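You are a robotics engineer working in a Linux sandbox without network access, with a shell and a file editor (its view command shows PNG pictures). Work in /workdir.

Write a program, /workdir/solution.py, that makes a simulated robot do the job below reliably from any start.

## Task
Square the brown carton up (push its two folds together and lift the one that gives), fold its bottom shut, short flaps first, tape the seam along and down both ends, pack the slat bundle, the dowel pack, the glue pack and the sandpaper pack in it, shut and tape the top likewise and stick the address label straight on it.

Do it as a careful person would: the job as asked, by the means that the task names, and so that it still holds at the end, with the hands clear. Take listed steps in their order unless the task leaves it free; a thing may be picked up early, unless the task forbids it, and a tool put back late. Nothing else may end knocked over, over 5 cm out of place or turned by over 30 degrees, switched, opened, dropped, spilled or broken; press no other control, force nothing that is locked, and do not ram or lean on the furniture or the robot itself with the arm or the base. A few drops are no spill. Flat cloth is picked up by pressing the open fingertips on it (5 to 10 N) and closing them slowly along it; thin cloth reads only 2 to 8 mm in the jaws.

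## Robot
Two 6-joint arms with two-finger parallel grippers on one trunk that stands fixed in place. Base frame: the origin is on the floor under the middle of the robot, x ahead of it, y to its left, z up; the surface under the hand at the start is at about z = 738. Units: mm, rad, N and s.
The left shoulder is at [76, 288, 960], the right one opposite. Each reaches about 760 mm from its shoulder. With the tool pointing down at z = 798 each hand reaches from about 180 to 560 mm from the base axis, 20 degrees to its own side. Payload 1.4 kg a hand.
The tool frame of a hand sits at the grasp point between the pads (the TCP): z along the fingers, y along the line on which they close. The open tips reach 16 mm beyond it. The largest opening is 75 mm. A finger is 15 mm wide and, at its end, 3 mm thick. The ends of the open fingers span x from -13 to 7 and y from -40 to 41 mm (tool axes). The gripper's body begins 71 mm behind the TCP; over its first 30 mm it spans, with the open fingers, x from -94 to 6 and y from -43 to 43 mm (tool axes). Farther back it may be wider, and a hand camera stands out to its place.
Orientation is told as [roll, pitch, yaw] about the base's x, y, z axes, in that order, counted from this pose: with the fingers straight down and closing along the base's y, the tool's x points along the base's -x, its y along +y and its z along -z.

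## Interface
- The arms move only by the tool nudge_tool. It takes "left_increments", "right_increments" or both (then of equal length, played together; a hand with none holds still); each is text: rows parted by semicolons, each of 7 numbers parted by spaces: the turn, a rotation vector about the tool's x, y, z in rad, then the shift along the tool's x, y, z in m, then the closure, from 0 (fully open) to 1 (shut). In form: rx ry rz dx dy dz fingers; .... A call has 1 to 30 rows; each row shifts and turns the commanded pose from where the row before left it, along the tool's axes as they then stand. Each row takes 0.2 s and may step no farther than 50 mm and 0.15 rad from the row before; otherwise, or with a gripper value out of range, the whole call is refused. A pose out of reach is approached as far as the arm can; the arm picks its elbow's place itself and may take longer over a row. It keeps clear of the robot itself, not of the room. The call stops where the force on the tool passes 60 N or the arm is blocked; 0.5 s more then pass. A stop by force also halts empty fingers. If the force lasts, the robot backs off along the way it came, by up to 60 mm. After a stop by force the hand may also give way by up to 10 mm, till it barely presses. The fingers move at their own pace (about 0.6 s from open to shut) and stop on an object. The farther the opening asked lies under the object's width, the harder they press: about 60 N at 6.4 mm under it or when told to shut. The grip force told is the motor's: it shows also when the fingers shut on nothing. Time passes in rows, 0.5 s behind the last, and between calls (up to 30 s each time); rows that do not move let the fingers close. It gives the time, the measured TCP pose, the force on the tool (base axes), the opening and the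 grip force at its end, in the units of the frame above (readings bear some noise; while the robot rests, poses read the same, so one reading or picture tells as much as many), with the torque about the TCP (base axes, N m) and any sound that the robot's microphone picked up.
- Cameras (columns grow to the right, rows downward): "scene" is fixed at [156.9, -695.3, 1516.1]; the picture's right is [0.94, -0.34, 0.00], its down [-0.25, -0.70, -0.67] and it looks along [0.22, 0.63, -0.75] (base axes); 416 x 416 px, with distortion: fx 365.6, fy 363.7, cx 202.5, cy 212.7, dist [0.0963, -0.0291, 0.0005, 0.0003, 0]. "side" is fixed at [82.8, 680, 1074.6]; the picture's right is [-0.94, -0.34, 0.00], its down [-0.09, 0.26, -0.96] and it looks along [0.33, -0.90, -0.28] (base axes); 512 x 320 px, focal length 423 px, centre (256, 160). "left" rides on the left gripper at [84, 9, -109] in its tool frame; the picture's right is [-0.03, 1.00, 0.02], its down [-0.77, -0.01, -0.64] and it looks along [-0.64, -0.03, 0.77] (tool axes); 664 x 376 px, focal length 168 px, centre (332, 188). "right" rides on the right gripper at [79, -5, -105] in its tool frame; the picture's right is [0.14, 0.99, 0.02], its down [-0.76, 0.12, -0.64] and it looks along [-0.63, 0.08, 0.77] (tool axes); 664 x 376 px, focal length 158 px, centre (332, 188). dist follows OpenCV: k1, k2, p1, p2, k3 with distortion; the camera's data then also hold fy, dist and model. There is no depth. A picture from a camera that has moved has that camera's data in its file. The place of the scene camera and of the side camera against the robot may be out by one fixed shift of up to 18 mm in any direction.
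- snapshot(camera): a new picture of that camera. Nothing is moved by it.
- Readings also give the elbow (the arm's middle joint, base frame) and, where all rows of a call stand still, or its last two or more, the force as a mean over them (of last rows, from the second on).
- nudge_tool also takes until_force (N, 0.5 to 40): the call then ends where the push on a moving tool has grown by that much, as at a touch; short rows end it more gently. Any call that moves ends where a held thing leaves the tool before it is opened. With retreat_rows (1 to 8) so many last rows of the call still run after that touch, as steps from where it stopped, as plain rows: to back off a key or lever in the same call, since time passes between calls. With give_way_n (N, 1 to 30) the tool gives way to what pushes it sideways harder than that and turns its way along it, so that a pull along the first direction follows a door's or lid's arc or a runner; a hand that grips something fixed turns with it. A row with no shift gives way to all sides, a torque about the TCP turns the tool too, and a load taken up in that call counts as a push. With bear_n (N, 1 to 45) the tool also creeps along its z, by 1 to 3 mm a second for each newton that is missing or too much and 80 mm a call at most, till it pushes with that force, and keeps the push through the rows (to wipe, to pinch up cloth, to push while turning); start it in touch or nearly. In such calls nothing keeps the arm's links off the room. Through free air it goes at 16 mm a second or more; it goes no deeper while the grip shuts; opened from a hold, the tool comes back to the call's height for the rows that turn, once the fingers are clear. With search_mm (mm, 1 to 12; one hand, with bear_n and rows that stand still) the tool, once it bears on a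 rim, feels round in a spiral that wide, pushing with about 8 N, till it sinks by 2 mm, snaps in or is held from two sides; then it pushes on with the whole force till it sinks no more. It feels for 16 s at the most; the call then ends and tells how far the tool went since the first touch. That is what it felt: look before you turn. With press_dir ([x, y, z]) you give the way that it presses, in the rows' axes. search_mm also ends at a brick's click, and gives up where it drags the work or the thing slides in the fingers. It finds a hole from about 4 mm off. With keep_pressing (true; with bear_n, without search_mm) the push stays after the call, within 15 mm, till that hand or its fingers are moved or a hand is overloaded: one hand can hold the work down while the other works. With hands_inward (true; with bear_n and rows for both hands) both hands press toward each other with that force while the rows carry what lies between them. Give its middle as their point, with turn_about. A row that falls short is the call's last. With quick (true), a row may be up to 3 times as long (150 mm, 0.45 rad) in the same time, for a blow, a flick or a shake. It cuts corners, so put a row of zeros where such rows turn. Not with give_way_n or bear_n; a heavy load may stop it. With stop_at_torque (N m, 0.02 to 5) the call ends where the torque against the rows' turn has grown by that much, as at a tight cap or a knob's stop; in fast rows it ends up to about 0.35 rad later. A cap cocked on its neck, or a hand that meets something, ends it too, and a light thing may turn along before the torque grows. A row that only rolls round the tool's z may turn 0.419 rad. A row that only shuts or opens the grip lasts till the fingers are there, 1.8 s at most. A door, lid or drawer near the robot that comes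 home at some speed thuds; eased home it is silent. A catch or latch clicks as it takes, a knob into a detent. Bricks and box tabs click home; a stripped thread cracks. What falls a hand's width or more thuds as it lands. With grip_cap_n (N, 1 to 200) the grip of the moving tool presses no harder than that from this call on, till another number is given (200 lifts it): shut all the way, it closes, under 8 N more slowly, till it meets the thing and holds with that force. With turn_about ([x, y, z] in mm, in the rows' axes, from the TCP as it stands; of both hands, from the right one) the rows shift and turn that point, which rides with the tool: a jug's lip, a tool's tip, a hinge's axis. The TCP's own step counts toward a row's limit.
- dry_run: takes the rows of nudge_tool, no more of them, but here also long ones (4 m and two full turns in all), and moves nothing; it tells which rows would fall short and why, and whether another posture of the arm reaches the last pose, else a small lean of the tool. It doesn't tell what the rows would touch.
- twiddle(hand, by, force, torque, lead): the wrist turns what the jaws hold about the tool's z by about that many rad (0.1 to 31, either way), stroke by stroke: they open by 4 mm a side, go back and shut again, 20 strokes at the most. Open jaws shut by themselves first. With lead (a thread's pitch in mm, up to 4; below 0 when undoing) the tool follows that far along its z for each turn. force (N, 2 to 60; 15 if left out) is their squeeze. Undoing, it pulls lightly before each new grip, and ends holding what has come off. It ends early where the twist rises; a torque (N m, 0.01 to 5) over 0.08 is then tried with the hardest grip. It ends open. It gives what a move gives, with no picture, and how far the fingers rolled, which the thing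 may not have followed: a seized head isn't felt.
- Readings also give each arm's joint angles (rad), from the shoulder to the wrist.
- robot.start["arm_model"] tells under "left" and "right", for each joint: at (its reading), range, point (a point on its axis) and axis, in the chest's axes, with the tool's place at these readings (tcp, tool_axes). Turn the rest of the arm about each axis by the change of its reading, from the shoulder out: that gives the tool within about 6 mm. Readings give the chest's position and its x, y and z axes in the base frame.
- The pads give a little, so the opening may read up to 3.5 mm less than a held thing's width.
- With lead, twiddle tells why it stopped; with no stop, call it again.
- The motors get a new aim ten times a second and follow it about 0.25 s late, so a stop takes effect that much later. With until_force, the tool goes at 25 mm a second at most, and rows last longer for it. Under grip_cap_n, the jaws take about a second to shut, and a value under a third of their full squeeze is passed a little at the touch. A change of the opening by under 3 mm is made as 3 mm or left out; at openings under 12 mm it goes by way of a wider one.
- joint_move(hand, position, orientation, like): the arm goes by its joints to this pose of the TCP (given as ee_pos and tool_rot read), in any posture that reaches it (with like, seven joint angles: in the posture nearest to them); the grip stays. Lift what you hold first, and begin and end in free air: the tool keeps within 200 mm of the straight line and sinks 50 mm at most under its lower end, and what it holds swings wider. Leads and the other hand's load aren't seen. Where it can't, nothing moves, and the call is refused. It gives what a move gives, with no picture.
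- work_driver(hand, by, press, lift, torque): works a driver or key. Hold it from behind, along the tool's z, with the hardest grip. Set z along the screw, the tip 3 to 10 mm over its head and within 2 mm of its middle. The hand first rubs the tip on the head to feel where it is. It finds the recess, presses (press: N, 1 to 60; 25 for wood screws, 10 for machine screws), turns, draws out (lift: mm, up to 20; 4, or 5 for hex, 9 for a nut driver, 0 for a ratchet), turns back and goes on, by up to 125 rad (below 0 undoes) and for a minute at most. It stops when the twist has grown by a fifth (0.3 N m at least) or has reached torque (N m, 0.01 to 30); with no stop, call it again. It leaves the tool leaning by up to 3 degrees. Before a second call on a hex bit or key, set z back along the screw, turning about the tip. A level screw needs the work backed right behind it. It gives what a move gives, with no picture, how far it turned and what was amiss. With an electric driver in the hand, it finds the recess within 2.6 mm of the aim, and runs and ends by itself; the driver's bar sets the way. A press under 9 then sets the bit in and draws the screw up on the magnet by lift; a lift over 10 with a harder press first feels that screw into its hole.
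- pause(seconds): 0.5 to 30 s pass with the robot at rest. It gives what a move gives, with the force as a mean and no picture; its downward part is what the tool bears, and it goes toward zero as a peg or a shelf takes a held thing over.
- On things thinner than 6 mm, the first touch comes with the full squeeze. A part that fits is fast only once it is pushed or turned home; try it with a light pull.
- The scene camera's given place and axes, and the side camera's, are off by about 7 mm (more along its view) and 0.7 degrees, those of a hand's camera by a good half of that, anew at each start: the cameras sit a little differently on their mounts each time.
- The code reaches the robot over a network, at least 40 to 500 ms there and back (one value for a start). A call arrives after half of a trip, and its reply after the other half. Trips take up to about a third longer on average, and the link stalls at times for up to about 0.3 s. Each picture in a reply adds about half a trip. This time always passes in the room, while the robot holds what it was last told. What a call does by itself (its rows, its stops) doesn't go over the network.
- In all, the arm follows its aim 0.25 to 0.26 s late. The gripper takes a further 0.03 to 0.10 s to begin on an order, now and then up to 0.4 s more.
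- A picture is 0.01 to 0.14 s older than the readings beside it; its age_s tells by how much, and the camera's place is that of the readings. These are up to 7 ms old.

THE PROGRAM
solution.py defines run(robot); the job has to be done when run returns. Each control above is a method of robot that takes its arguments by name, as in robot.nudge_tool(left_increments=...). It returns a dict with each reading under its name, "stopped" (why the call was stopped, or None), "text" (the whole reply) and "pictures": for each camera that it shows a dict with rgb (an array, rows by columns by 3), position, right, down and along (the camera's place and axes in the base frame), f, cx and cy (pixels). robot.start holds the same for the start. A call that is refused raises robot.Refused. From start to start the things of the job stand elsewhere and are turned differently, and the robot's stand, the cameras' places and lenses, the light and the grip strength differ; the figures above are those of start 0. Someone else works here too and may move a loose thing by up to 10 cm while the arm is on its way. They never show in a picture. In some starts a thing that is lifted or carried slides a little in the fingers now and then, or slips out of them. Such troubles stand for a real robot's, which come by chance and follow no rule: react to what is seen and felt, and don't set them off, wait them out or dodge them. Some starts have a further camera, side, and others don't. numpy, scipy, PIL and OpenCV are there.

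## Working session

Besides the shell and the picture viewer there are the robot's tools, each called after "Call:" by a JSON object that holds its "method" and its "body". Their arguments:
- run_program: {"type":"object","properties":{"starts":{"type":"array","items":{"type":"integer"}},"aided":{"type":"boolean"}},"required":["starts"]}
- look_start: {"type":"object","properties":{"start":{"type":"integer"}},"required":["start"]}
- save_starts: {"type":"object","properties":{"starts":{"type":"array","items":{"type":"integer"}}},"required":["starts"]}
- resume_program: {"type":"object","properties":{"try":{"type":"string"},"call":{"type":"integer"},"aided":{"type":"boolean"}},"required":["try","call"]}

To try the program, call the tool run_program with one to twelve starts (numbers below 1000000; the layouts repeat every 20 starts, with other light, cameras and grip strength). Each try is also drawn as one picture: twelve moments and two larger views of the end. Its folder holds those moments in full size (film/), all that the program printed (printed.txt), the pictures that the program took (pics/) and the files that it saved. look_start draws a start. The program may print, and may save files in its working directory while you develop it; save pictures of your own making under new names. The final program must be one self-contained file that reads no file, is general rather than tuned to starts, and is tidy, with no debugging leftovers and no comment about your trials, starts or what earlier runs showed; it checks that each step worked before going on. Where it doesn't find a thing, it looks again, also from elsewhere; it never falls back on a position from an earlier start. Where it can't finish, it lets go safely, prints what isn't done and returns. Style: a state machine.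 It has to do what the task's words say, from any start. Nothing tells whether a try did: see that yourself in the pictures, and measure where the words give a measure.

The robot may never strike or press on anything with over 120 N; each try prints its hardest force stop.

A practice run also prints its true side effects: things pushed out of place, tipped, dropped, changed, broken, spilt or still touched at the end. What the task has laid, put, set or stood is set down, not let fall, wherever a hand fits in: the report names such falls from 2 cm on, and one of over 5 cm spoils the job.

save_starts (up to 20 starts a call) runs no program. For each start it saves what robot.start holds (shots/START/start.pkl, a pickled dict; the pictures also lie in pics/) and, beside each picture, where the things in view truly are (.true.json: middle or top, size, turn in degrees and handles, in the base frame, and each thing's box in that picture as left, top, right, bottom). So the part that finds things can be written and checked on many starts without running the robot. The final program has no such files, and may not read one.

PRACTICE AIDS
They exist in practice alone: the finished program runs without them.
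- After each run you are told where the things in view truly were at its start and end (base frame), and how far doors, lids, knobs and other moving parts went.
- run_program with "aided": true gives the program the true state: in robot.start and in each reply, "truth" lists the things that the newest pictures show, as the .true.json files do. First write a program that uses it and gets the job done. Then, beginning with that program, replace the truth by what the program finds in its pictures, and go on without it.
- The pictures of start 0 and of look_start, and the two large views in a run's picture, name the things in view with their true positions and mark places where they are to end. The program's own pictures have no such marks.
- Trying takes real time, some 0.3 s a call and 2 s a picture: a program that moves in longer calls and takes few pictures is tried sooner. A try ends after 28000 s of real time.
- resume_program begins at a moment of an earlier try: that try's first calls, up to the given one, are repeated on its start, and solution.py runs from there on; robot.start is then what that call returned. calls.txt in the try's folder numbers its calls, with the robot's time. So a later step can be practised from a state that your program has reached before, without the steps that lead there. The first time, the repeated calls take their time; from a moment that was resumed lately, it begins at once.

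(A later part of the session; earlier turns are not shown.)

```bash
cd /workdir/dev; cat bench.py
```

```text
# ---------------------------------------------------------------- what is known of the bench, and skills for working at it
HOME = vec(-0.3, 0.0, 1.5, 1.2, 1.7, -0.2)
ASIDE = vec(-0.9, 0.0, 1.6, 1.2, 2.2, -0.2)
SURVEY = [HOME, (0.1, 0.5, 1.9, 1.3, 0.9, 1.1), (-0.5, 0.2, 2.2, 0.3, 1.1, 1.9), (0.1, 0.2, 2.3, -0.2, 1.3, 1.9),
          (0.5, 0.5, 1.4, 1.4, 2.1, 1.1), (-0.7, -0.1, 1.7, 1.3, 1.8, -0.4), (0.3, 0.6, 1.7, 1.1, 2.5, -1.6),
          (0.0, 0.2, 2.3, 1.0, 2.4, -1.8), (0.7, 0.1, 2.2, 1.4, 1.6, -1.8)]
HEADINGS = {"tape gun": range(-90, 91, 10), "flat carton": range(-132, -47, 6), "label": range(-40, 41, 10),
            "leaflet": range(-21, 22, 3)}
GUN_BALLS = vec((-140, -17, 0, 18), (-110, -17, 0, 18), (-80, -17, 0, 18), (140, -49, 14, 15), (140, -49, -14, 15),
                (128, -20, 16, 10), (128, -20, -16, 10), (100, -25, -12, 17),
                *[(35 + 30 * math.cos(a), 9 + 30 * math.sin(a), 0, 29) for a in np.radians(range(0, 360, 60))])
GUN_WEIGHT, GUN_CENTRE = 4.5, vec(15, -5, 0)
GRAIN_DEPTH = 3.0                       # mm by which the table's grain seems to lie under its top
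NEAR = 18.0                             # mm by which a thing may be off its expected place without a new plan


def balls_in_hand(thing, grip):
    """Balls that cover a held thing, in tool axes."""
    if thing.name == "tape gun":
        balls = GUN_BALLS
    else:
        (length, width), radius = thing.half[:2] - thing.half[2], thing.half[2]
        balls = vec(*[(x, y, 0, radius) for x in np.linspace(-length, length, 5) for y in (-width, width)])
    return np.column_stack([apply(inverse(grip), balls[:, :3]), balls[:, 3]])


def pack_grips(pack):
    """Tool poses in a pack's axes that take it by its width, and how much each is liked."""
    grips, liking = [], []
    for pitch, roll, flip in itertools.product((0, -15, 15, 30, 42, -30), (0, -12, 12), (0, 1)):
        R = about(2, math.pi * flip) @ about(0, rad(roll)) @ about(1, -rad(pitch)) @ frame((0, 0, 0), DOWN)
        lowest = apply(R, [(x, y, 16) for x in (-13, 7) for y in (-35, 35)])[:, 2].min()
        grips.append(shifted(R, -2 * R[:3, 0] * EX + EZ * (max(5 - pack.half[2], pack.half[2] - 24) - lowest)))
        liking.append(-abs(pitch) / 8 - abs(roll))
    return np.array(grips), np.array(liking)


def pinches(half_width, depth):
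    """Tool poses that pinch a sheet near its edge (x is the sheet's normal, z points over the edge)."""
    grips = []
    for slant, along, flip in itertools.product(np.radians(range(-90, 91, 15)), np.linspace(-half_width, half_width, 7), (1, -1)):
        fingers = vec(0, -math.sin(slant), -math.cos(slant))
        grip = frame((0, along, depth), aim(fingers, flip * np.cross(EX, fingers)))
        body = np.column_stack([apply(grip, HAND_BALLS[:, :3]), HAND_BALLS[:, 3]])
        if gap_to_box(body, frame((0, 0, depth - 100)), vec(0, half_width + 15, 114)).min() > 3:
            grips.append(grip)
    return np.array(grips)


def above(hand, T, rise):
    """Tool poses over these. High up, the arm gets there only with the fingers leaning outward."""
    foot = placed(*np.moveaxis(T[..., :3, 3], -1, 0), np.arctan2(T[..., 1, 3] - 300 * SIDE[hand], T[..., 0, 3] - 60))
    along_jaws = rise * EZ - min(rise, 115) * T[..., 2:3, 1] * T[..., :3, 1]
    return shifted(foot @ about(1, -rad(max(rise - 115, 0) / 6)) @ inverse(foot) @ T, along_jaws)


def drawn_back(T, distance=55):
    return T @ placed(0, 0, -distance)


class Bench:
    def __init__(self, robot):
        self.arms = Arms(robot)
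        self.table, self.floor = None, 740.0
        self.things, self.carton, self.packed = {}, None, []
        self.held = {}                  # hand: the thing and the tool's pose in its axes

    # ------------------------------------------------------------ room to move
    def around(self, *without):
        """Boxes for the table, the walls behind and beside it, and the things on it but the carton."""
        skipped = [*without, *self.packed, *(thing for thing, _ in self.held.values())]
        boxes = [(self.table, TABLE_HALF * (3, 3, 1)), (self.table @ frame(TABLE_HALF * (2, 0, 0)), TABLE_HALF * (1, 3, 20)),
                 (self.table @ frame(TABLE_HALF * (0, -2.05, 0)), TABLE_HALF * (3, 1, 20))]
        return boxes + [box for thing in self.things.values() if thing not in skipped for box in thing.boxes()]

    def scene(self, *without):
        return self.around(*without) + self.carton.boxes()

    def on_table(self, points, margin=0.0):
        return covered(points, [(self.table, TABLE_HALF)], -margin)

    def plan(self, options, scenes, purpose):
        """The way for each hand that works. A hand that doesn't is taken out of the other's way."""
        score, ways = choose(options, scenes)
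        if score < ENOUGH:
            raise Trouble(f"there is no room to {purpose}")
        for hand, way in ways.items():
            if OTHER[hand] not in ways:
                q = np.vstack([self.arms.joints(hand), joints_for(hand, options[hand].poses[way])[0]])
                self.make_way(OTHER[hand], arm_balls(hand, np.linspace(q[:-1], q[1:], 3).reshape(-1, 6), 40).reshape(1, -1, 4),
                              scenes[len(scenes) // 2] + scenes[-1])
        return ways

    def handiest(self, options, scenes):
        return max(options, key=lambda h: rate(h, options[h], scenes).max())

    def make_way(self, hand, balls, boxes):
        own = self.arms.balls(hand)
        if (gap_between(own, balls)[0] < 70 or gap_to_boxes(own, boxes)[0] < 30) and hand not in self.held:
            self.take_view(hand, self.carton.pose()[:3, 3], avoid=balls, boxes=boxes)

    def go(self, goals):
        """Takes the hands to free poses, one after the other."""
        arms = self.arms
        room = {h: arm_balls(h, joints_for(h, T)[0], arms.width(h), arms.carried[h]) for h, T in goals.items()}
        gap = lambda h: gap_between(room[h], arms.balls(OTHER[h]))[0]
        order = sorted(goals, key=gap, reverse=True)
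        if gap(order[0]) < 15 or not arms.route(order[0], goals[order[0]], self.scene()):
            arms.travel(OTHER[order[0]], tool_pose(OTHER[order[0]], ASIDE), self.scene())
        for hand in order:
            arms.travel(hand, goals[hand], self.scene())

    def back_off(self, hand):
        """Draws a hand away from whatever it is close to."""
        T = self.arms.pose(hand)
        ways = np.array([unit(d) for d in itertools.product((-1, 0, 1), (-1, 0, 1), (0, 1, 3)) if any(d)] + [-T[:3, 2]])
        poses = shifted(T, ways[:, None] * vec(20, 40, 60)[:, None])
        q, margin = joints_for(hand, poses)
        balls = arm_balls(hand, q.reshape(-1, 6), self.arms.width(hand), self.arms.carried[hand])
        gaps = np.min([gap_to_self(hand, balls), gap_between(balls, self.arms.balls(OTHER[hand])),
                       gap_to_boxes(balls, self.scene())], 0).reshape(-1, 3)
        merit = np.minimum(gaps, 30).sum(1) - 15 * ways @ T[:3, 2] + 2000 * np.minimum(margin.min(1) - 0.04, 0)
        self.arms.move({hand: [T, poses[merit.argmax(), -1]]}, step=15)

    # ------------------------------------------------------------ looking
    def take_stock(self, views):
        """Learns the arms' errors, the table and where everything lies from views of the whole table."""
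        errors, height, _ = calibrate(views, self.arms.errors, self.floor, match_marks, (20, 20, 8, 8, 3, 3, 1.5, 1.5, 1, 1))
        errors, height, _ = calibrate(views, errors, height, match_grain, (6, 3, 2, 1, 1, 1))
        flat = self.find_all(views, find_table(views, height), ["tape gun", "flat carton"])["flat carton"]
        for tolerances in ((4, 2, 1, 1), (1, 0.5, 0.5, 0.5)):
            errors, height, share = calibrate(views, errors, height, match_grain, tolerances, flat.boxes())
        if share < 0.4:
            raise Trouble("the views of the table don't agree")
        height += GRAIN_DEPTH
        self.table, self.floor = find_table(views, height), height
        self.things = self.find_all(views, self.table, KINDS)
        self.arms.errors = errors
        self.arms.aimed = {h: self.arms.pose(h) for h in HANDS}
        self.carton = Carton(0, 0, height, 0, SQUARE, rad(88)).moved(self.things.pop("flat carton").pose)

    @staticmethod
    def find_all(views, table, names):
        """Finds the things one by one; of the packs, which are much alike, always the clearest first."""
        found, (ahead, aside, _) = {}, apply(inverse(table), MAP).transpose(2, 0, 1)
        while len(found) < len(names):
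            waiting = [Thing(name) for name in names if name not in found]
            sightings = [(thing, thing.search(views, table, [box for other in found.values() for box in other.boxes()],
                                              {"leaflet": ahead > 0, "label": aside < 150}.get(thing.name, True),
                                              yaw_of(table) + np.radians(HEADINGS.get(thing.name, range(0, 180, 12)))))
                         for thing in (waiting if waiting[0].name in PACKS else waiting[:1])]
            thing, sighting = max(sightings, key=lambda s: s[1][2])
            thing.pose, thing.half, thing.clarity = sighting
            if thing.clarity < 0.1:
                raise Trouble(f"the {thing.name} isn't found")
            found[thing.name] = thing
        return found

    def take_view(self, hand, target, distances=(290, 400), avoid=None, boxes=(), unlike=()):
        """Takes a hand to where its camera sees the target, from another side than the cameras at unlike."""
        poses = viewpoints(target, distances)
        scores, q = rate(hand, Options(poses[:, None], self.arms.width(hand), touching=0), [self.around()]), joints_for(hand, poses)[0]
        poses, q = poses[scores >= 20], q[scores >= 20]
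        if not len(q):
            raise Trouble(f"the {hand} camera can't get a view")
        balls, sights = arm_balls(hand, q, self.arms.width(hand)), (poses @ CAMERA)[:, :3, 3] - target
        others = [self.arms.balls(OTHER[hand])] + ([] if avoid is None else [avoid])
        gap = np.min([gap_between(balls, b) - 35 for b in others] + [gap_to_boxes(balls, [*self.scene(), *boxes])], 0)
        merit = np.minimum(gap, 40) - 2 * np.abs(q - self.arms.joints(hand)).max(1) + np.minimum(SIDE[hand] * poses[:, 1, 3] - 100, 0) / 12
        for eye in unlike:
            merit -= 20 * np.maximum(sights @ unit(eye - target) / np.linalg.norm(sights, axis=1), 0.3)
        self.arms.travel(hand, poses[merit.argmax()] if gap[merit.argmax()] > 5 else tool_pose(hand, ASIDE), self.scene())

    def views_of(self, target, hands, distances=(290, 400), views=()):
        """These views and one more from each of the hands, each from another side."""
        views = list(views)
        for hand in hands:
            if hand not in self.held:
                self.take_view(hand, target, distances, unlike=[view.pose[:3, 3] for view in views])
                views.append(self.arms.look(hand))
        return views

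    def see_carton(self, views, reach=10, tries=0, least=0.36):
        guesses = [self.carton]
        if reach > 100:
            guesses += [self.carton._replace(pitch=pitch, yaw=self.carton.yaw + rad(turned), shear=0.0)
                        for pitch, turned in ((0.0, 0), (0.0, 90), (SQUARE, 0), (SQUARE, 180))]
        carton, fit = max((guess.fit(views, reach, tries) for guess in guesses), key=lambda found: found[1])
        NOTE.append("q%.2f" % fit)
        if fit > least:
            self.carton = carton
        return fit > least

    def inspect(self):
        """Looks the carton over from two sides, and from more, and farther afield, if that leaves doubt."""
        views = []
        for distances, *search in (((290, 400), 30, 8, 0.45), ((330, 460), 80, 30, 0.4), ((380, 520), 130, 25, 0.28)):
            views = self.views_of(self.carton.pose()[:3, 3], HANDS, distances, views)
            if self.see_carton(views, *search):
                return
        raise Trouble("the carton isn't found")

    def glance(self):
        """Looks at the carton from where the hands are, just before they touch it."""
        before = self.carton.pose()
        if not self.see_carton([self.arms.look(h) for h in HANDS]) or apart(before, self.carton.pose()) > NEAR:
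            raise Moved("the carton has moved")

    def see_thing(self, thing, views, reach):
        others = [box for other in self.things.values() if other is not thing for box in other.boxes()] + [self.footprint(self.carton)]
        yaws = yaw_of(thing.pose) + np.radians(range(-84, 85, 12) if thing.name in PACKS else range(-50, 51, 10))
        pose, half, fit = thing.fit(views, self.floor, *thing.pose[:2, 3], yaw_of(thing.pose))
        if fit < 0.7 * thing.clarity:
            pose, half, fit = thing.search(views, self.table, others, np.linalg.norm(MAP[..., :2] - thing.pose[:2, 3], axis=-1) < reach, yaws)
        NOTE.append("fit %.2f/%.2f" % (fit, thing.clarity))
        if fit > 0.55 * thing.clarity:
            thing.pose, thing.half = pose, half
        return fit > 0.55 * thing.clarity

    def examine(self, thing):
        """Finds a thing again from close by, or else from farther off."""
        hand, views = "left" if thing.pose[1, 3] > 0 else "right", []
        for distances, reach in (((200, 330), 130), ((300, 450), 250), ((350, 520), 700)):
            views = self.views_of(thing.pose[:3, 3], [hand] * 2, distances, views)
            if self.see_thing(thing, views, reach):
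                return
        raise Trouble(f"the {thing.name} isn't found")

    def check_on(self, thing, hand):
        """Looks at a thing from over it, just before the hand touches it."""
        before = thing.pose
        if not self.see_thing(thing, [self.arms.look(hand)], 130) or apart(before, thing.pose) > NEAR:
            thing.pose = before
            self.examine(thing)
            raise Moved(f"the {thing.name} has moved")

    @staticmethod
    def footprint(carton, margin=0.0):
        lying = carton.pitch > 1
        return carton.place(), vec(124 + 87 * abs(math.sin(carton.shear)), 136 if lying else 89, 0) + margin

    # ------------------------------------------------------------ pushing with the fingertips
    def plan_touch(self, points, scenes, purpose, turns=None):
        """How to turn the shut hands so that their fingertips can go through these points."""
        turns = turns or {h: TURNS for h in points}
        ways = self.plan({h: Options(tips_at(points[h], turns[h])) for h in points}, scenes, purpose)
        for hand in points:
            self.arms.grip(hand, 0)
        return {h: turns[h][way] for h, way in ways.items()}

    @staticmethod
    def touching(hand, R, point, force=(0, 0, 0)):
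        return leaning(hand, frame(point - R @ TIP, R), force, TIP)

    @staticmethod
    def shove_options(start, goal, contacts, steepness):
        """For fingertips that push a thing along; a contact is a point of its side and the way out from there."""
        stages = [(start, 22, 50), (start, 18, 0), (blend(start, goal, 0.5), 8, 0), (goal, 8, 0), (goal, 22, 50)]
        options = {}
        for h, (point, out) in contacts.items():
            turns = TURNS[(TURNS[:, 2, 2] < -steepness) & ((TURNS[:, :, 2] @ stages[2][0][:3, :3] @ out < 0.01) | (len(contacts) == 1))]
            options[h] = Options(tips_at([apply(T, point + gap * out + up * EZ) for T, gap, up in stages], turns), liking=-10 * turns[:, 2, 2])
        return options, [stage[0] for stage in stages]

    def feel_table(self, poses):
        """Lowers the fingertips to the table; poses gives each hand's pose at a height. Tells the heights at which they touch."""
        heights = {h: -9.0 for h in HANDS}
        for _ in range(2):
            self.arms.move({h: poses(h, heights[h] - 2) for h in HANDS}, step=10, rows=2)
            heights = {h: self.arms.tip(h)[2] - self.floor for h in HANDS}
        if max(heights.values()) > 12:
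            raise Trouble("the fingers have come down on something")
        return heights

    def shove(self, start, goal, contacts, steepness, clamp, scene_at, check):
        """Pushes a thing along with fingertips. With a clamping force they go right down to the table."""
        options, stages = self.shove_options(start, goal, contacts, steepness)
        ways = self.plan(options, [scene_at(T) for T in stages], "push it along")

        def pose(hand, T, gap, up=0.0, force=0.0):
            point, out = contacts[hand]
            tip = apply(T, point + gap * out + (up + table[hand]) * EZ)
            return self.touching(hand, options[hand].poses[ways[hand], 0, :3, :3], tip, -force * T[:3, :3] @ out)

        table = {h: 0.0 for h in HANDS}
        for hand in contacts:
            self.arms.grip(hand, 0)
        self.go({h: pose(h, start, 22, 50) for h in contacts})
        start = check()
        self.arms.move({h: pose(h, start, 18, 25) for h in contacts}, step=10)
        if clamp:
            table = self.feel_table(lambda h, up: pose(h, start, 18, up))
        way = [blend(start, goal, s) for s in np.linspace(0, 1 + 8 / apart(start, goal), 12)]
        for steps in ([(start, 18), (start, 3), *[(T, 3, 0, clamp) for T in way]], [(goal, 3), (goal, 18), (goal, 22, 50)]):
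            self.arms.move({h: [pose(h, *step) for step in steps] for h in contacts}, step=10)

    def slide_carton(self, goal):
        """Slides the flat carton between two fingertips at its folds, or turns the shut one by its long walls."""
        carton, start = self.carton, self.carton.place()
        if carton.pitch:
            choices = [{h: (vec(-SIDE[h] * 204, ahead, 0.5), -SIDE[h] * EX) for h in HANDS} for ahead in (0, 35, -35, 70, -70, 100, 115)]
        else:
            way, height = np.sign(wrap(yaw_of(goal) - carton.yaw)), top_of(carton)[2, 3] - self.floor - 25
            choices = [{h: (s * SIDE[h] * point + height * EZ, s * SIDE[h] * out) for h in HANDS} for s in (1, -1)
                       for point, out in ((vec(-80 * way, 89, 0), EY), (vec(124, 55 * way, 0), EX))]
        scene_at = lambda T: self.around() + carton.moved(T).boxes()

        def rating(contacts):
            options, stages = self.shove_options(start, goal, contacts, 0.7)
            return min(choose(options, [scene_at(T) for T in stages])[0], 20)

        def check():
            self.glance()
            return self.carton.place()

        self.shove(start, goal, max(choices, key=rating), 0.7, 4.0 if carton.pitch else 0.0, scene_at, check)
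        self.carton = self.carton.moved(goal)
        self.inspect()

    # ------------------------------------------------------------ picking up and putting down
    def carry_options(self, thing, grips, liking, goals, rise):
        """For each hand, every grip with every goal: over the thing, at it, over the goal and at that."""
        last = (goals[:, None] @ grips).reshape(-1, 4, 4)
        first, liking = np.tile(thing.pose @ grips, (len(goals), 1, 1)), np.broadcast_to(liking, (len(goals), len(grips))).ravel()
        return {h: Options(np.stack([above(h, first, 55), first, above(h, last, rise), last], 1), self.jaws_for(thing) - 8, liking=liking)
                for h in HANDS}

    @staticmethod
    def width_of(thing):
        return 2 * (GUN_HANDLE[1] if thing.name == "tape gun" else thing.half)[1]

    def jaws_for(self, thing):
        return min(self.width_of(thing) + 26, WIDEST)

    def holds(self, hand):
        return hand in self.held and abs(self.arms.width(hand) - self.width_of(self.held[hand][0])) < 10

    def pick(self, thing, hand, grip, rise):
        arms = self.arms
        arms.grip(hand, self.jaws_for(thing))
        self.go({hand: shifted(thing.pose @ grip, 55 * EZ)})
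        self.check_on(thing, hand)
        arms.move({hand: [shifted(thing.pose @ grip, up * EZ) for up in (45, 0)]}, step=12)
        arms.grip(hand, 0, 200 if thing.name == "tape gun" else 22)
        grip = inverse(thing.pose) @ blend(thing.pose @ grip, arms.pose(hand), 0.5)
        self.held[hand], arms.carried[hand] = (thing, grip), balls_in_hand(thing, grip)
        if thing.name == "tape gun":
            arms.weight[hand] = GUN_WEIGHT, apply(inverse(grip), GUN_CENTRE)
        if self.holds(hand):
            arms.move({hand: shifted(thing.pose @ grip, rise * EZ)}, step=12)
        if not self.holds(hand):
            raise Trouble(f"the {thing.name} isn't in the hand")

    def put_down(self, hand, goal, rise=55):
        """Lowers the held thing, which hangs over its goal, and lets go of it."""
        arms, (thing, grip) = self.arms, self.held[hand]
        if not self.holds(hand):
            raise Trouble(f"the {thing.name} has slipped out")
        arms.move({hand: [above(hand, goal @ grip, up) for up in (min(rise, 115), 10, -3)]}, step=15, rows=3)
        arms.weight[hand] = 0.0, TIP
        arms.move({hand: shifted(goal @ grip, -3 * EZ)}, rows=3)
        arms.grip(hand, min(arms.width(hand) + 14, WIDEST))
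        self.forget_load(hand)
        thing.pose = goal
        arms.move({hand: [above(hand, goal @ grip, up) for up in (np.clip(rise, 55, 115), max(rise, 55))]}, step=20)

    def forget_load(self, hand):
        del self.held[hand]
        self.arms.carried[hand], self.arms.weight[hand] = NO_BALLS, (0.0, TIP)

    def is_free(self, thing, poses, zones=(), margin=22.0):
        """Whether the thing would lie on the table at these poses, off all other things and out of the zones."""
        boxes = thing.boxes(np.eye(4))
        spread = np.stack(np.meshgrid(np.linspace(-1, 1, 5), (-1, 1), 0), -1).reshape(-1, 3)
        rim = np.vstack([apply(part, spread * half) for part, half in boxes])
        points = rim @ poses[..., :3, :3].swapaxes(-1, -2) + poses[..., None, :3, 3]
        others = [box for other in self.things.values() if other is not thing for box in other.boxes()] + [self.footprint(self.carton)]
        borne = self.on_table(points[..., len(spread) * (len(boxes) > 1):, :], margin)
        return borne.all(-1) & ~(covered(points, others, margin) | covered(points, zones)).any(-1)
```

```bash
cd /workdir/dev; cat body.py arms.py plan.py
```

```text
# ---------------------------------------------------------------- the robot's shape
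def _rod(a, b, r0, r1, n):
    return [[*(np.array(a) + (np.array(b) - a) * s), r0 + (r1 - r0) * s] for s in np.linspace(0, 1, n)]


# Balls (x, y, z, radius) in tool axes.
FINGER_BALLS = np.array([[-3, 0, 10, 6], [-5, 0, -4, 9], [-6, 0, -22, 12], [-28, 0, -24, 11], [-10, 0, -46, 17],
                         [-38, 0, -48, 16], [-62, 0, -56, 13]], float)
HAND_BALLS = np.array([[x, y, -86, 22] for x in (-12, -44, -76) for y in (-22, 22)]
                      + _rod((-44, 0, -115), (-44, 0, -175), 34, 38, 3)
                      + _rod((5, 0, -135), (55, 0, -128), 12, 12, 3) + [[84, 0, -114, 24]], float)
NO_BALLS = np.zeros((0, 4))
TRUNK = [(frame((45, 0, 426)), vec(122, 442, 426)), (frame((-40, 0, 1300)), vec(45, 45, 450))]


class Solid(NamedTuple):
    """A box that not even the fingertips may touch."""
    pose: np.ndarray
    half: np.ndarray


def arm_balls(hand, q, opening, carried=NO_BALLS):
    """Balls that cover an arm, for many postures at once: (postures, balls, 4)."""
    q = np.atleast_2d(q)
    zero = np.zeros(len(q))
    out = np.stack([np.cos(q[:, 0]), np.sin(q[:, 0]), zero], 1)
    across = np.stack([-out[:, 1], out[:, 0], zero], 1)
    along = lambda lean: np.sin(lean)[:, None] * out + np.cos(lean)[:, None] * EZ
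    shoulder = vec(60, -300, 960) + 20 * out
    elbow = shoulder + UPPER_ARM * along(q[:, 1])
    knee = elbow + 75 * along(q[:, 1] + q[:, 2] - 0.9)
    wrist = elbow + FOREARM * along(q[:, 1] + q[:, 2] - FOREARM_BEND)
    lean = q[:, 1:4].sum(1)
    link, x0 = along(lean), along(lean + math.pi / 2)
    c5, s5, c6, s6 = (f(q[:, j:j + 1]) for j in (4, 5) for f in (np.cos, np.sin))
    y0, z = s5 * across - c5 * link, c5 * across + s5 * link
    axes = np.stack([c6 * x0 + s6 * y0, c6 * y0 - s6 * x0, z], 1)
    finger = FINGER_BALLS + np.maximum(opening / 2 + 7 - FINGER_BALLS[:, 3:], 0) * (0, 1, 0, 0)
    local = np.vstack([carried, finger, finger * (1, -1, 1, 1), HAND_BALLS])
    places = [(wrist + WRIST_LINK * link)[:, None] + (local[:, :3] - WRIST_IN_TOOL) @ axes]
    radii = [local[:, 3]]
    for a, b, n, r in ((wrist + WRIST_LINK * link - 46 * x0, wrist, 2, 36), (wrist, knee, 5, 36), (elbow, shoulder, 6, 42)):
        places.append(a[:, None] + (b - a)[:, None] * np.linspace(0, 1, n)[None, :, None])
        radii.append(np.full(n, float(r)))
    places = np.concatenate(places, 1) * (1, -SIDE[hand], 1)
    return np.concatenate([places, np.broadcast_to(np.concatenate(radii)[None, :, None], places.shape[:2] + (1,))], 2)


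def gap_to_box(balls, pose, half):
    """Distance of each ball from a box; below 0 inside it."""
    d = np.abs(pose[:3, :3].T @ (balls[..., :3] - pose[:3, 3]).reshape(-1, 3).T) - half[:, None]
    return (np.sqrt((np.maximum(d, 0) ** 2).sum(0)) + np.minimum(d.max(0), 0)).reshape(balls.shape[:-1]) - balls[..., 3]


def gap_to_boxes(balls, boxes, plenty=80.0):
    """Least distance of the balls from the boxes, for each posture."""
    gap, lowest = np.full(len(balls), plenty), (balls[..., 2] - balls[..., 3]).min(0)
    low, high = (balls[..., :3] - balls[..., 3:]).min((0, 1)), (balls[..., :3] + balls[..., 3:]).max((0, 1))
    for pose, half in boxes:
        extent = np.abs(pose[:3, :3]) @ half + plenty
        if (low < pose[:3, 3] + extent).all() and (high > pose[:3, 3] - extent).all():
            gap = np.minimum(gap, gap_to_box(balls[:, lowest < pose[2, 3] + extent[2]], pose, half).min(1))
    return gap


def gap_between(a, b):
    """Least distance between two sets of balls, for each posture."""
    squares = (a[..., :3] ** 2).sum(-1)[..., None] + (b[..., :3] ** 2).sum(-1)[:, None] - 2 * a[..., :3] @ b[..., :3].swapaxes(1, 2)
    return ((np.sqrt(np.abs(squares)) - b[:, None, :, 3]).min(2) - a[..., 3]).min(1)


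def gap_to_self(hand, balls):
    """Least distance of an arm from the trunk, and of its hand from its own upper arm."""
    foot = np.broadcast_to(vec(60, 300 * SIDE[hand], 900, 55), (len(balls), 1, 4))
    return np.minimum(gap_between(balls[:, :-13], np.concatenate([balls[:, -6:], foot], 1)), gap_to_boxes(balls[:, :-3], TRUNK))


def find_path(start, goal, gap, margin):
    """Postures from start to goal that keep clear, by two trees that grow toward each other; None if there is none."""
    low, high = JOINT_LOW + (0, 0, 0.4, 0.03, 0.2, 0.03), JOINT_HIGH - (0, 0, 0.03, 0.03, 0.2, 0.03)
    ends = np.array([start, goal])
    end_gaps = np.minimum(gap(ends) - 3, margin)

    def free(a, b):
        q = np.linspace(a, b, int(np.abs(a - b).max() / 0.03) + 2)
        from_ends = np.abs(q[:, None] - ends).max(-1)
        return (gap(q) >= np.minimum(margin, (end_gaps + 70 * from_ends).min(1))).all()

    path = [start, goal] if free(start, goal) else None
    trees, rng = ([[start]], [[goal]]), np.random.default_rng(0)
    for attempt in range(1500):
        if path:
            break
        tree, other = trees[attempt % 2], trees[1 - attempt % 2]
        q = np.clip(start + rng.random() * (goal - start) + rng.normal(size=6) * rng.uniform(0.1, 0.9), low, high)
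        branch = min(tree, key=lambda b: np.abs(b[-1] - q).sum())
        q = branch[-1] + (q - branch[-1]) * min(1.0, 0.5 / np.abs(q - branch[-1]).max())
        if free(branch[-1], q):
            tree.append(branch + [q])
            meet = min(other, key=lambda b: np.abs(b[-1] - q).sum())
            if free(q, meet[-1]):
                path = (tree[-1] + meet[::-1])[::1 if attempt % 2 == 0 else -1]
    if path and len(path) > 2:
        path = [q for a, b in zip(path, path[1:]) for q in np.linspace(a, b, 4, endpoint=False)] + [goal]
        for _ in range(60):
            i, j = sorted(rng.choice(len(path), 2, replace=False))
            if free(path[i], path[j]):
                path[i:j + 1] = np.linspace(path[i], path[j], j - i + 1)
    return path


# ---------------------------------------------------------------- moving the arms
TIP = vec(-3, 0, 16)                    # the end of the shut fingers, in tool axes
CAMERA = frame((82, 0, -107), aim((-0.64, 0, 0.77), EY))
WIDEST = 75.0


class Trouble(Exception):
    """A step didn't work."""


class Moved(Trouble):
    """A thing isn't where it was when the step was planned."""


class Arms:
    """Both arms. Poses are true ones: the errors of the motors' readings are taken out here."""

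    def __init__(self, robot):
        self.robot, self.reading, self.heard = robot, robot.start, []
        self.errors = {h: 0 * ERROR_SPREAD for h in HANDS}
        self.opening = {h: WIDEST for h in HANDS}
        self.carried = {h: NO_BALLS for h in HANDS}
        self.weight = {h: (0.0, TIP) for h in HANDS}
        self.command = {h: self.read_pose(h) for h in HANDS}
        self.aimed = {h: self.pose(h) for h in HANDS}

    def read_pose(self, hand):
        return frame(self.reading[hand + "_ee_pos"], Rotation.from_euler("xyz", self.reading[hand + "_tool_rot"]).as_matrix() @ DOWN)

    def read_joints(self, hand):
        return np.delete(self.reading[hand + "_joint angles"], 2)

    def joints(self, hand):
        q = self.read_joints(hand)
        strain = np.clip(q - joints_for(hand, self.command[hand])[0], -0.5, 0.5)
        return q + sag(q) + self.errors[hand][:6] + JOINT_FLEX * JOINT_STIFFNESS * strain

    def pose(self, hand):
        return shifted(tool_pose(hand, self.joints(hand)), self.errors[hand][12:])

    def tip(self, hand):
        return apply(self.pose(hand), TIP)

    def width(self, hand):
        return self.reading[hand + "_gripper_width"]

    def balls(self, hand):
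        return arm_balls(hand, self.joints(hand), self.width(hand), self.carried[hand]) + (*self.errors[hand][12:], 0)

    def motor_pose(self, hand, T):
        """What the motors are told so that the loaded arm comes to a true pose."""
        q = joints_for(hand, shifted(T, -self.errors[hand][12:]))[0]
        weight, centre = self.weight[hand]
        if weight:
            q = q + jacobian(hand, q, centre)[2] * weight * (1 / JOINT_STIFFNESS + JOINT_FLEX)
        return tool_pose(hand, np.clip(q - sag(q) - self.errors[hand][:6], JOINT_LOW + (0, 0, 0.3, 0.02, 0, 0.02), JOINT_HIGH - 0.02))

    def move(self, paths, step=30.0, rows=1):
        """Moves the hands together through their poses, by at most step mm in a row."""
        paths = {h: np.reshape(path, (-1, 4, 4)) for h, path in paths.items()}
        tracks = {h: [self.command[h]] for h in paths}
        for i in range(max(map(len, paths.values()))):
            legs = {h: (tracks[h][-1], self.motor_pose(h, path[min(i, len(path) - 1)])) for h, path in paths.items()}
            changes = [inverse(A) @ B for A, B in legs.values()]
            n = math.ceil(max([rows] + [np.linalg.norm(D[:3, 3]) / step for D in changes]
                              + [np.linalg.norm(to_rotvec(D[:3, :3])) / 0.13 for D in changes]))
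            for h, (A, B) in legs.items():
                tracks[h] += [blend(A, B, (k + 1) / n) for k in range(n)]
        self.aimed.update({h: path[-1] for h, path in paths.items()})
        for first in range(0, len(tracks[h]) - 1, 30):
            self.play({h: track[first:first + 31] for h, track in tracks.items()})

    def play(self, tracks, **settings):
        rows = {}
        for h, track in tracks.items():
            changes = [inverse(A) @ B for A, B in zip(track, track[1:])]
            rows[h + "_increments"] = ";".join(" ".join(f"{v:.7f}" for v in (
                *to_rotvec(D[:3, :3]), *D[:3, 3] / 1000, 1 - self.opening[h] / WIDEST)) for D in changes)
        self.reading = self.robot.nudge_tool(**rows, **settings)
        self.command.update({h: track[-1] for h, track in tracks.items()})
        self.heard += re.findall(r"\w+", " ".join(re.findall(r"heard:(.*)", self.reading["text"])))
        if self.reading["stopped"] or "out of reach" in self.reading["text"]:
            for h in tracks:
                self.command[h] = self.read_pose(h)
                self.aimed[h] = self.pose(h)
            raise Trouble(f"the move ended early: {self.reading['stopped'] or 'out of reach'}")

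    def grip(self, hand, opening, force=200):
        if opening != self.opening[hand]:
            self.opening[hand] = opening
            self.play({hand: [self.command[hand]] * 3}, grip_cap_n=force)

    def wait(self, seconds):
        self.reading = self.robot.pause(seconds=seconds)

    def route(self, hand, goal, boxes, alone=False):
        """Poses that lead to a goal, clear of the boxes and of the other arm; None if there is no way."""
        other = self.balls(OTHER[hand])

        def gap(q):
            balls = arm_balls(hand, q, self.width(hand), self.carried[hand])
            return np.min([gap_to_self(hand, balls), gap_between(balls, other) + (1000 if alone else -10), gap_to_boxes(balls, boxes)], 0)

        ends = joints_for(hand, self.aimed[hand])[0], joints_for(hand, goal)[0]
        path = find_path(*ends, gap, 35.0) or find_path(*ends, gap, 20.0)
        if path is None:
            return None
        way = np.r_[0, np.cumsum(np.abs(np.diff(path, axis=0) * (1.4, 1.4, 1.2, 1, 1, 1)).max(1) + 1e-9)]
        shares = np.linspace(0, way[-1], int(way[-1] / 0.085) + 2)[1:]
        return [tool_pose(hand, q) for q in np.column_stack([np.interp(shares, way, angles) for angles in np.transpose(path)])]

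    def travel(self, hand, goal, boxes):
        path = self.route(hand, goal, boxes)
        if not path:
            raise Trouble(f"the {hand} arm finds no free way")
        self.move({hand: path}, step=45)
        if np.linalg.norm(self.tip(hand) - apply(goal, TIP)) > 30:
            raise Trouble(f"the {hand} arm met something on its way")

    def look(self, hand):
        picture = self.robot.snapshot(camera=hand)["pictures"][hand]
        view = View(hand, picture, self.read_pose(hand), {h: self.joints(h) - self.errors[h][:6] for h in HANDS},
                    {h: self.width(h) for h in HANDS})
        return view.place(self.errors, self.carried)


# ---------------------------------------------------------------- choosing how to hold the hands
TURNS = np.array([turn(EZ, heading) @ turn(EY, -rad(tilt)) @ DOWN @ turn(EZ, rad(roll)) for tilt in range(0, 100, 10)
                  for heading in np.linspace(0, 2 * math.pi, max(1, int(30 * math.sin(rad(tilt)))), endpoint=False)
                  for roll in range(0, 360, 15)])
AMPLE, ENOUGH = 25.0, 8.0               # ratings: hundredths of a rad from the joints' limits, or mm of room


class Options(NamedTuple):
    """Ways for one hand to go through the stages of a move."""
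    poses: np.ndarray                   # (ways, stages, 4, 4)
    opening: float = 0.0
    carried: np.ndarray = NO_BALLS
    touching: int = 2                   # so many of a finger's balls, from its tip on, may touch table and carton
    liking: np.ndarray = 0.0


def tips_at(points, turns):
    """Tool poses that put the fingertips at each of the points, with each of the turns."""
    return frame(np.asarray(points, float) - (turns @ TIP)[..., None, :], turns[..., None, :, :])


def rate(hand, options, scenes):
    """How much room each way leaves; scenes holds the boxes that stand about at each stage."""
    q, margin = joints_for(hand, options.poses)
    score = np.minimum(100 * margin.min(1), AMPLE)
    tips = [len(options.carried) + first + k for first in (0, len(FINGER_BALLS)) for k in range(options.touching)]
    for stage, boxes in enumerate(scenes):
        alive = np.flatnonzero(score > 0)
        if len(alive):
            balls = arm_balls(hand, q[alive, stage], options.opening, options.carried)
            gap = np.minimum(gap_to_boxes(np.delete(balls, tips, 1), boxes, 10.0),
                             gap_to_boxes(balls, [box for box in boxes if isinstance(box, Solid)], 10.0))
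            score[alive] = np.min([score[alive], gap_to_self(hand, balls) / 2 + 6, 2 * gap + ENOUGH], 0)
    return score + (score >= ENOUGH) * (3 * np.minimum(margin.min(1), 0.6) + options.liking - np.min(options.liking))


def sweep(hand, options, ways):
    """The arm's balls in these ways: (stages, ways, balls, 4)."""
    return np.array([arm_balls(hand, q, options.opening, options.carried)
                     for q in joints_for(hand, options.poses[ways])[0].swapaxes(0, 1)])


def choose(options, scenes):
    """The best way for each of one or two hands that work at once, and the rating of that choice."""
    scores = {h: rate(h, o, scenes) for h, o in options.items()}
    best = min(s.max() for s in scores.values()), {h: s.argmax() for h, s in scores.items()}
    if len(options) == 1 or best[0] < ENOUGH:
        return best
    rng, found = np.random.default_rng(0), []
    ways = {h: np.argsort(-s - 12 * rng.random(len(s)) * (s >= ENOUGH))[:min(150, (s >= ENOUGH).sum())] for h, s in scores.items()}
    balls = {h: sweep(h, options[h], ways[h]) for h in HANDS}
    for attempt in range(4):
        now = {h: rng.integers(len(ways[h])) if attempt else scores[h][ways[h]].argmax() for h in HANDS}
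        for h in (HANDS * 2)[attempt % 2:][:3]:
            other = OTHER[h]
            gap = np.min([gap_between(a, b[now[other], None]) for a, b in zip(balls[h], balls[other])], 0) - 10
            own, others = scores[h][ways[h]], scores[other][ways[other][now[other]]]
            least = np.minimum(gap, np.minimum(own, others))
            merit = np.minimum(least, AMPLE) + 0.05 * np.minimum(gap, 50) + 0.2 * (own + others)
            now[h] = merit.argmax()
        found.append((merit.max(), least[now[h]], {h: ways[h][now[h]] for h in HANDS}))
    return max(found, key=lambda f: f[0])[1:]


def viewpoints(target, distances, count=4000):
    """Tool poses from which the hand's camera sees a target past the fingers."""
    rng = np.random.default_rng(0)
    spread = lambda low, high: np.radians(rng.uniform(low, high, count))
    return (frame(target) @ about(2, spread(0, 360)) @ about(1, spread(115, 160)) @ placed(0, 0, -rng.uniform(*distances, count))
            @ about(2, spread(0, 360)) @ about(0, spread(-24, -14)) @ about(1, spread(-28, 28)) @ inverse(CAMERA))
```

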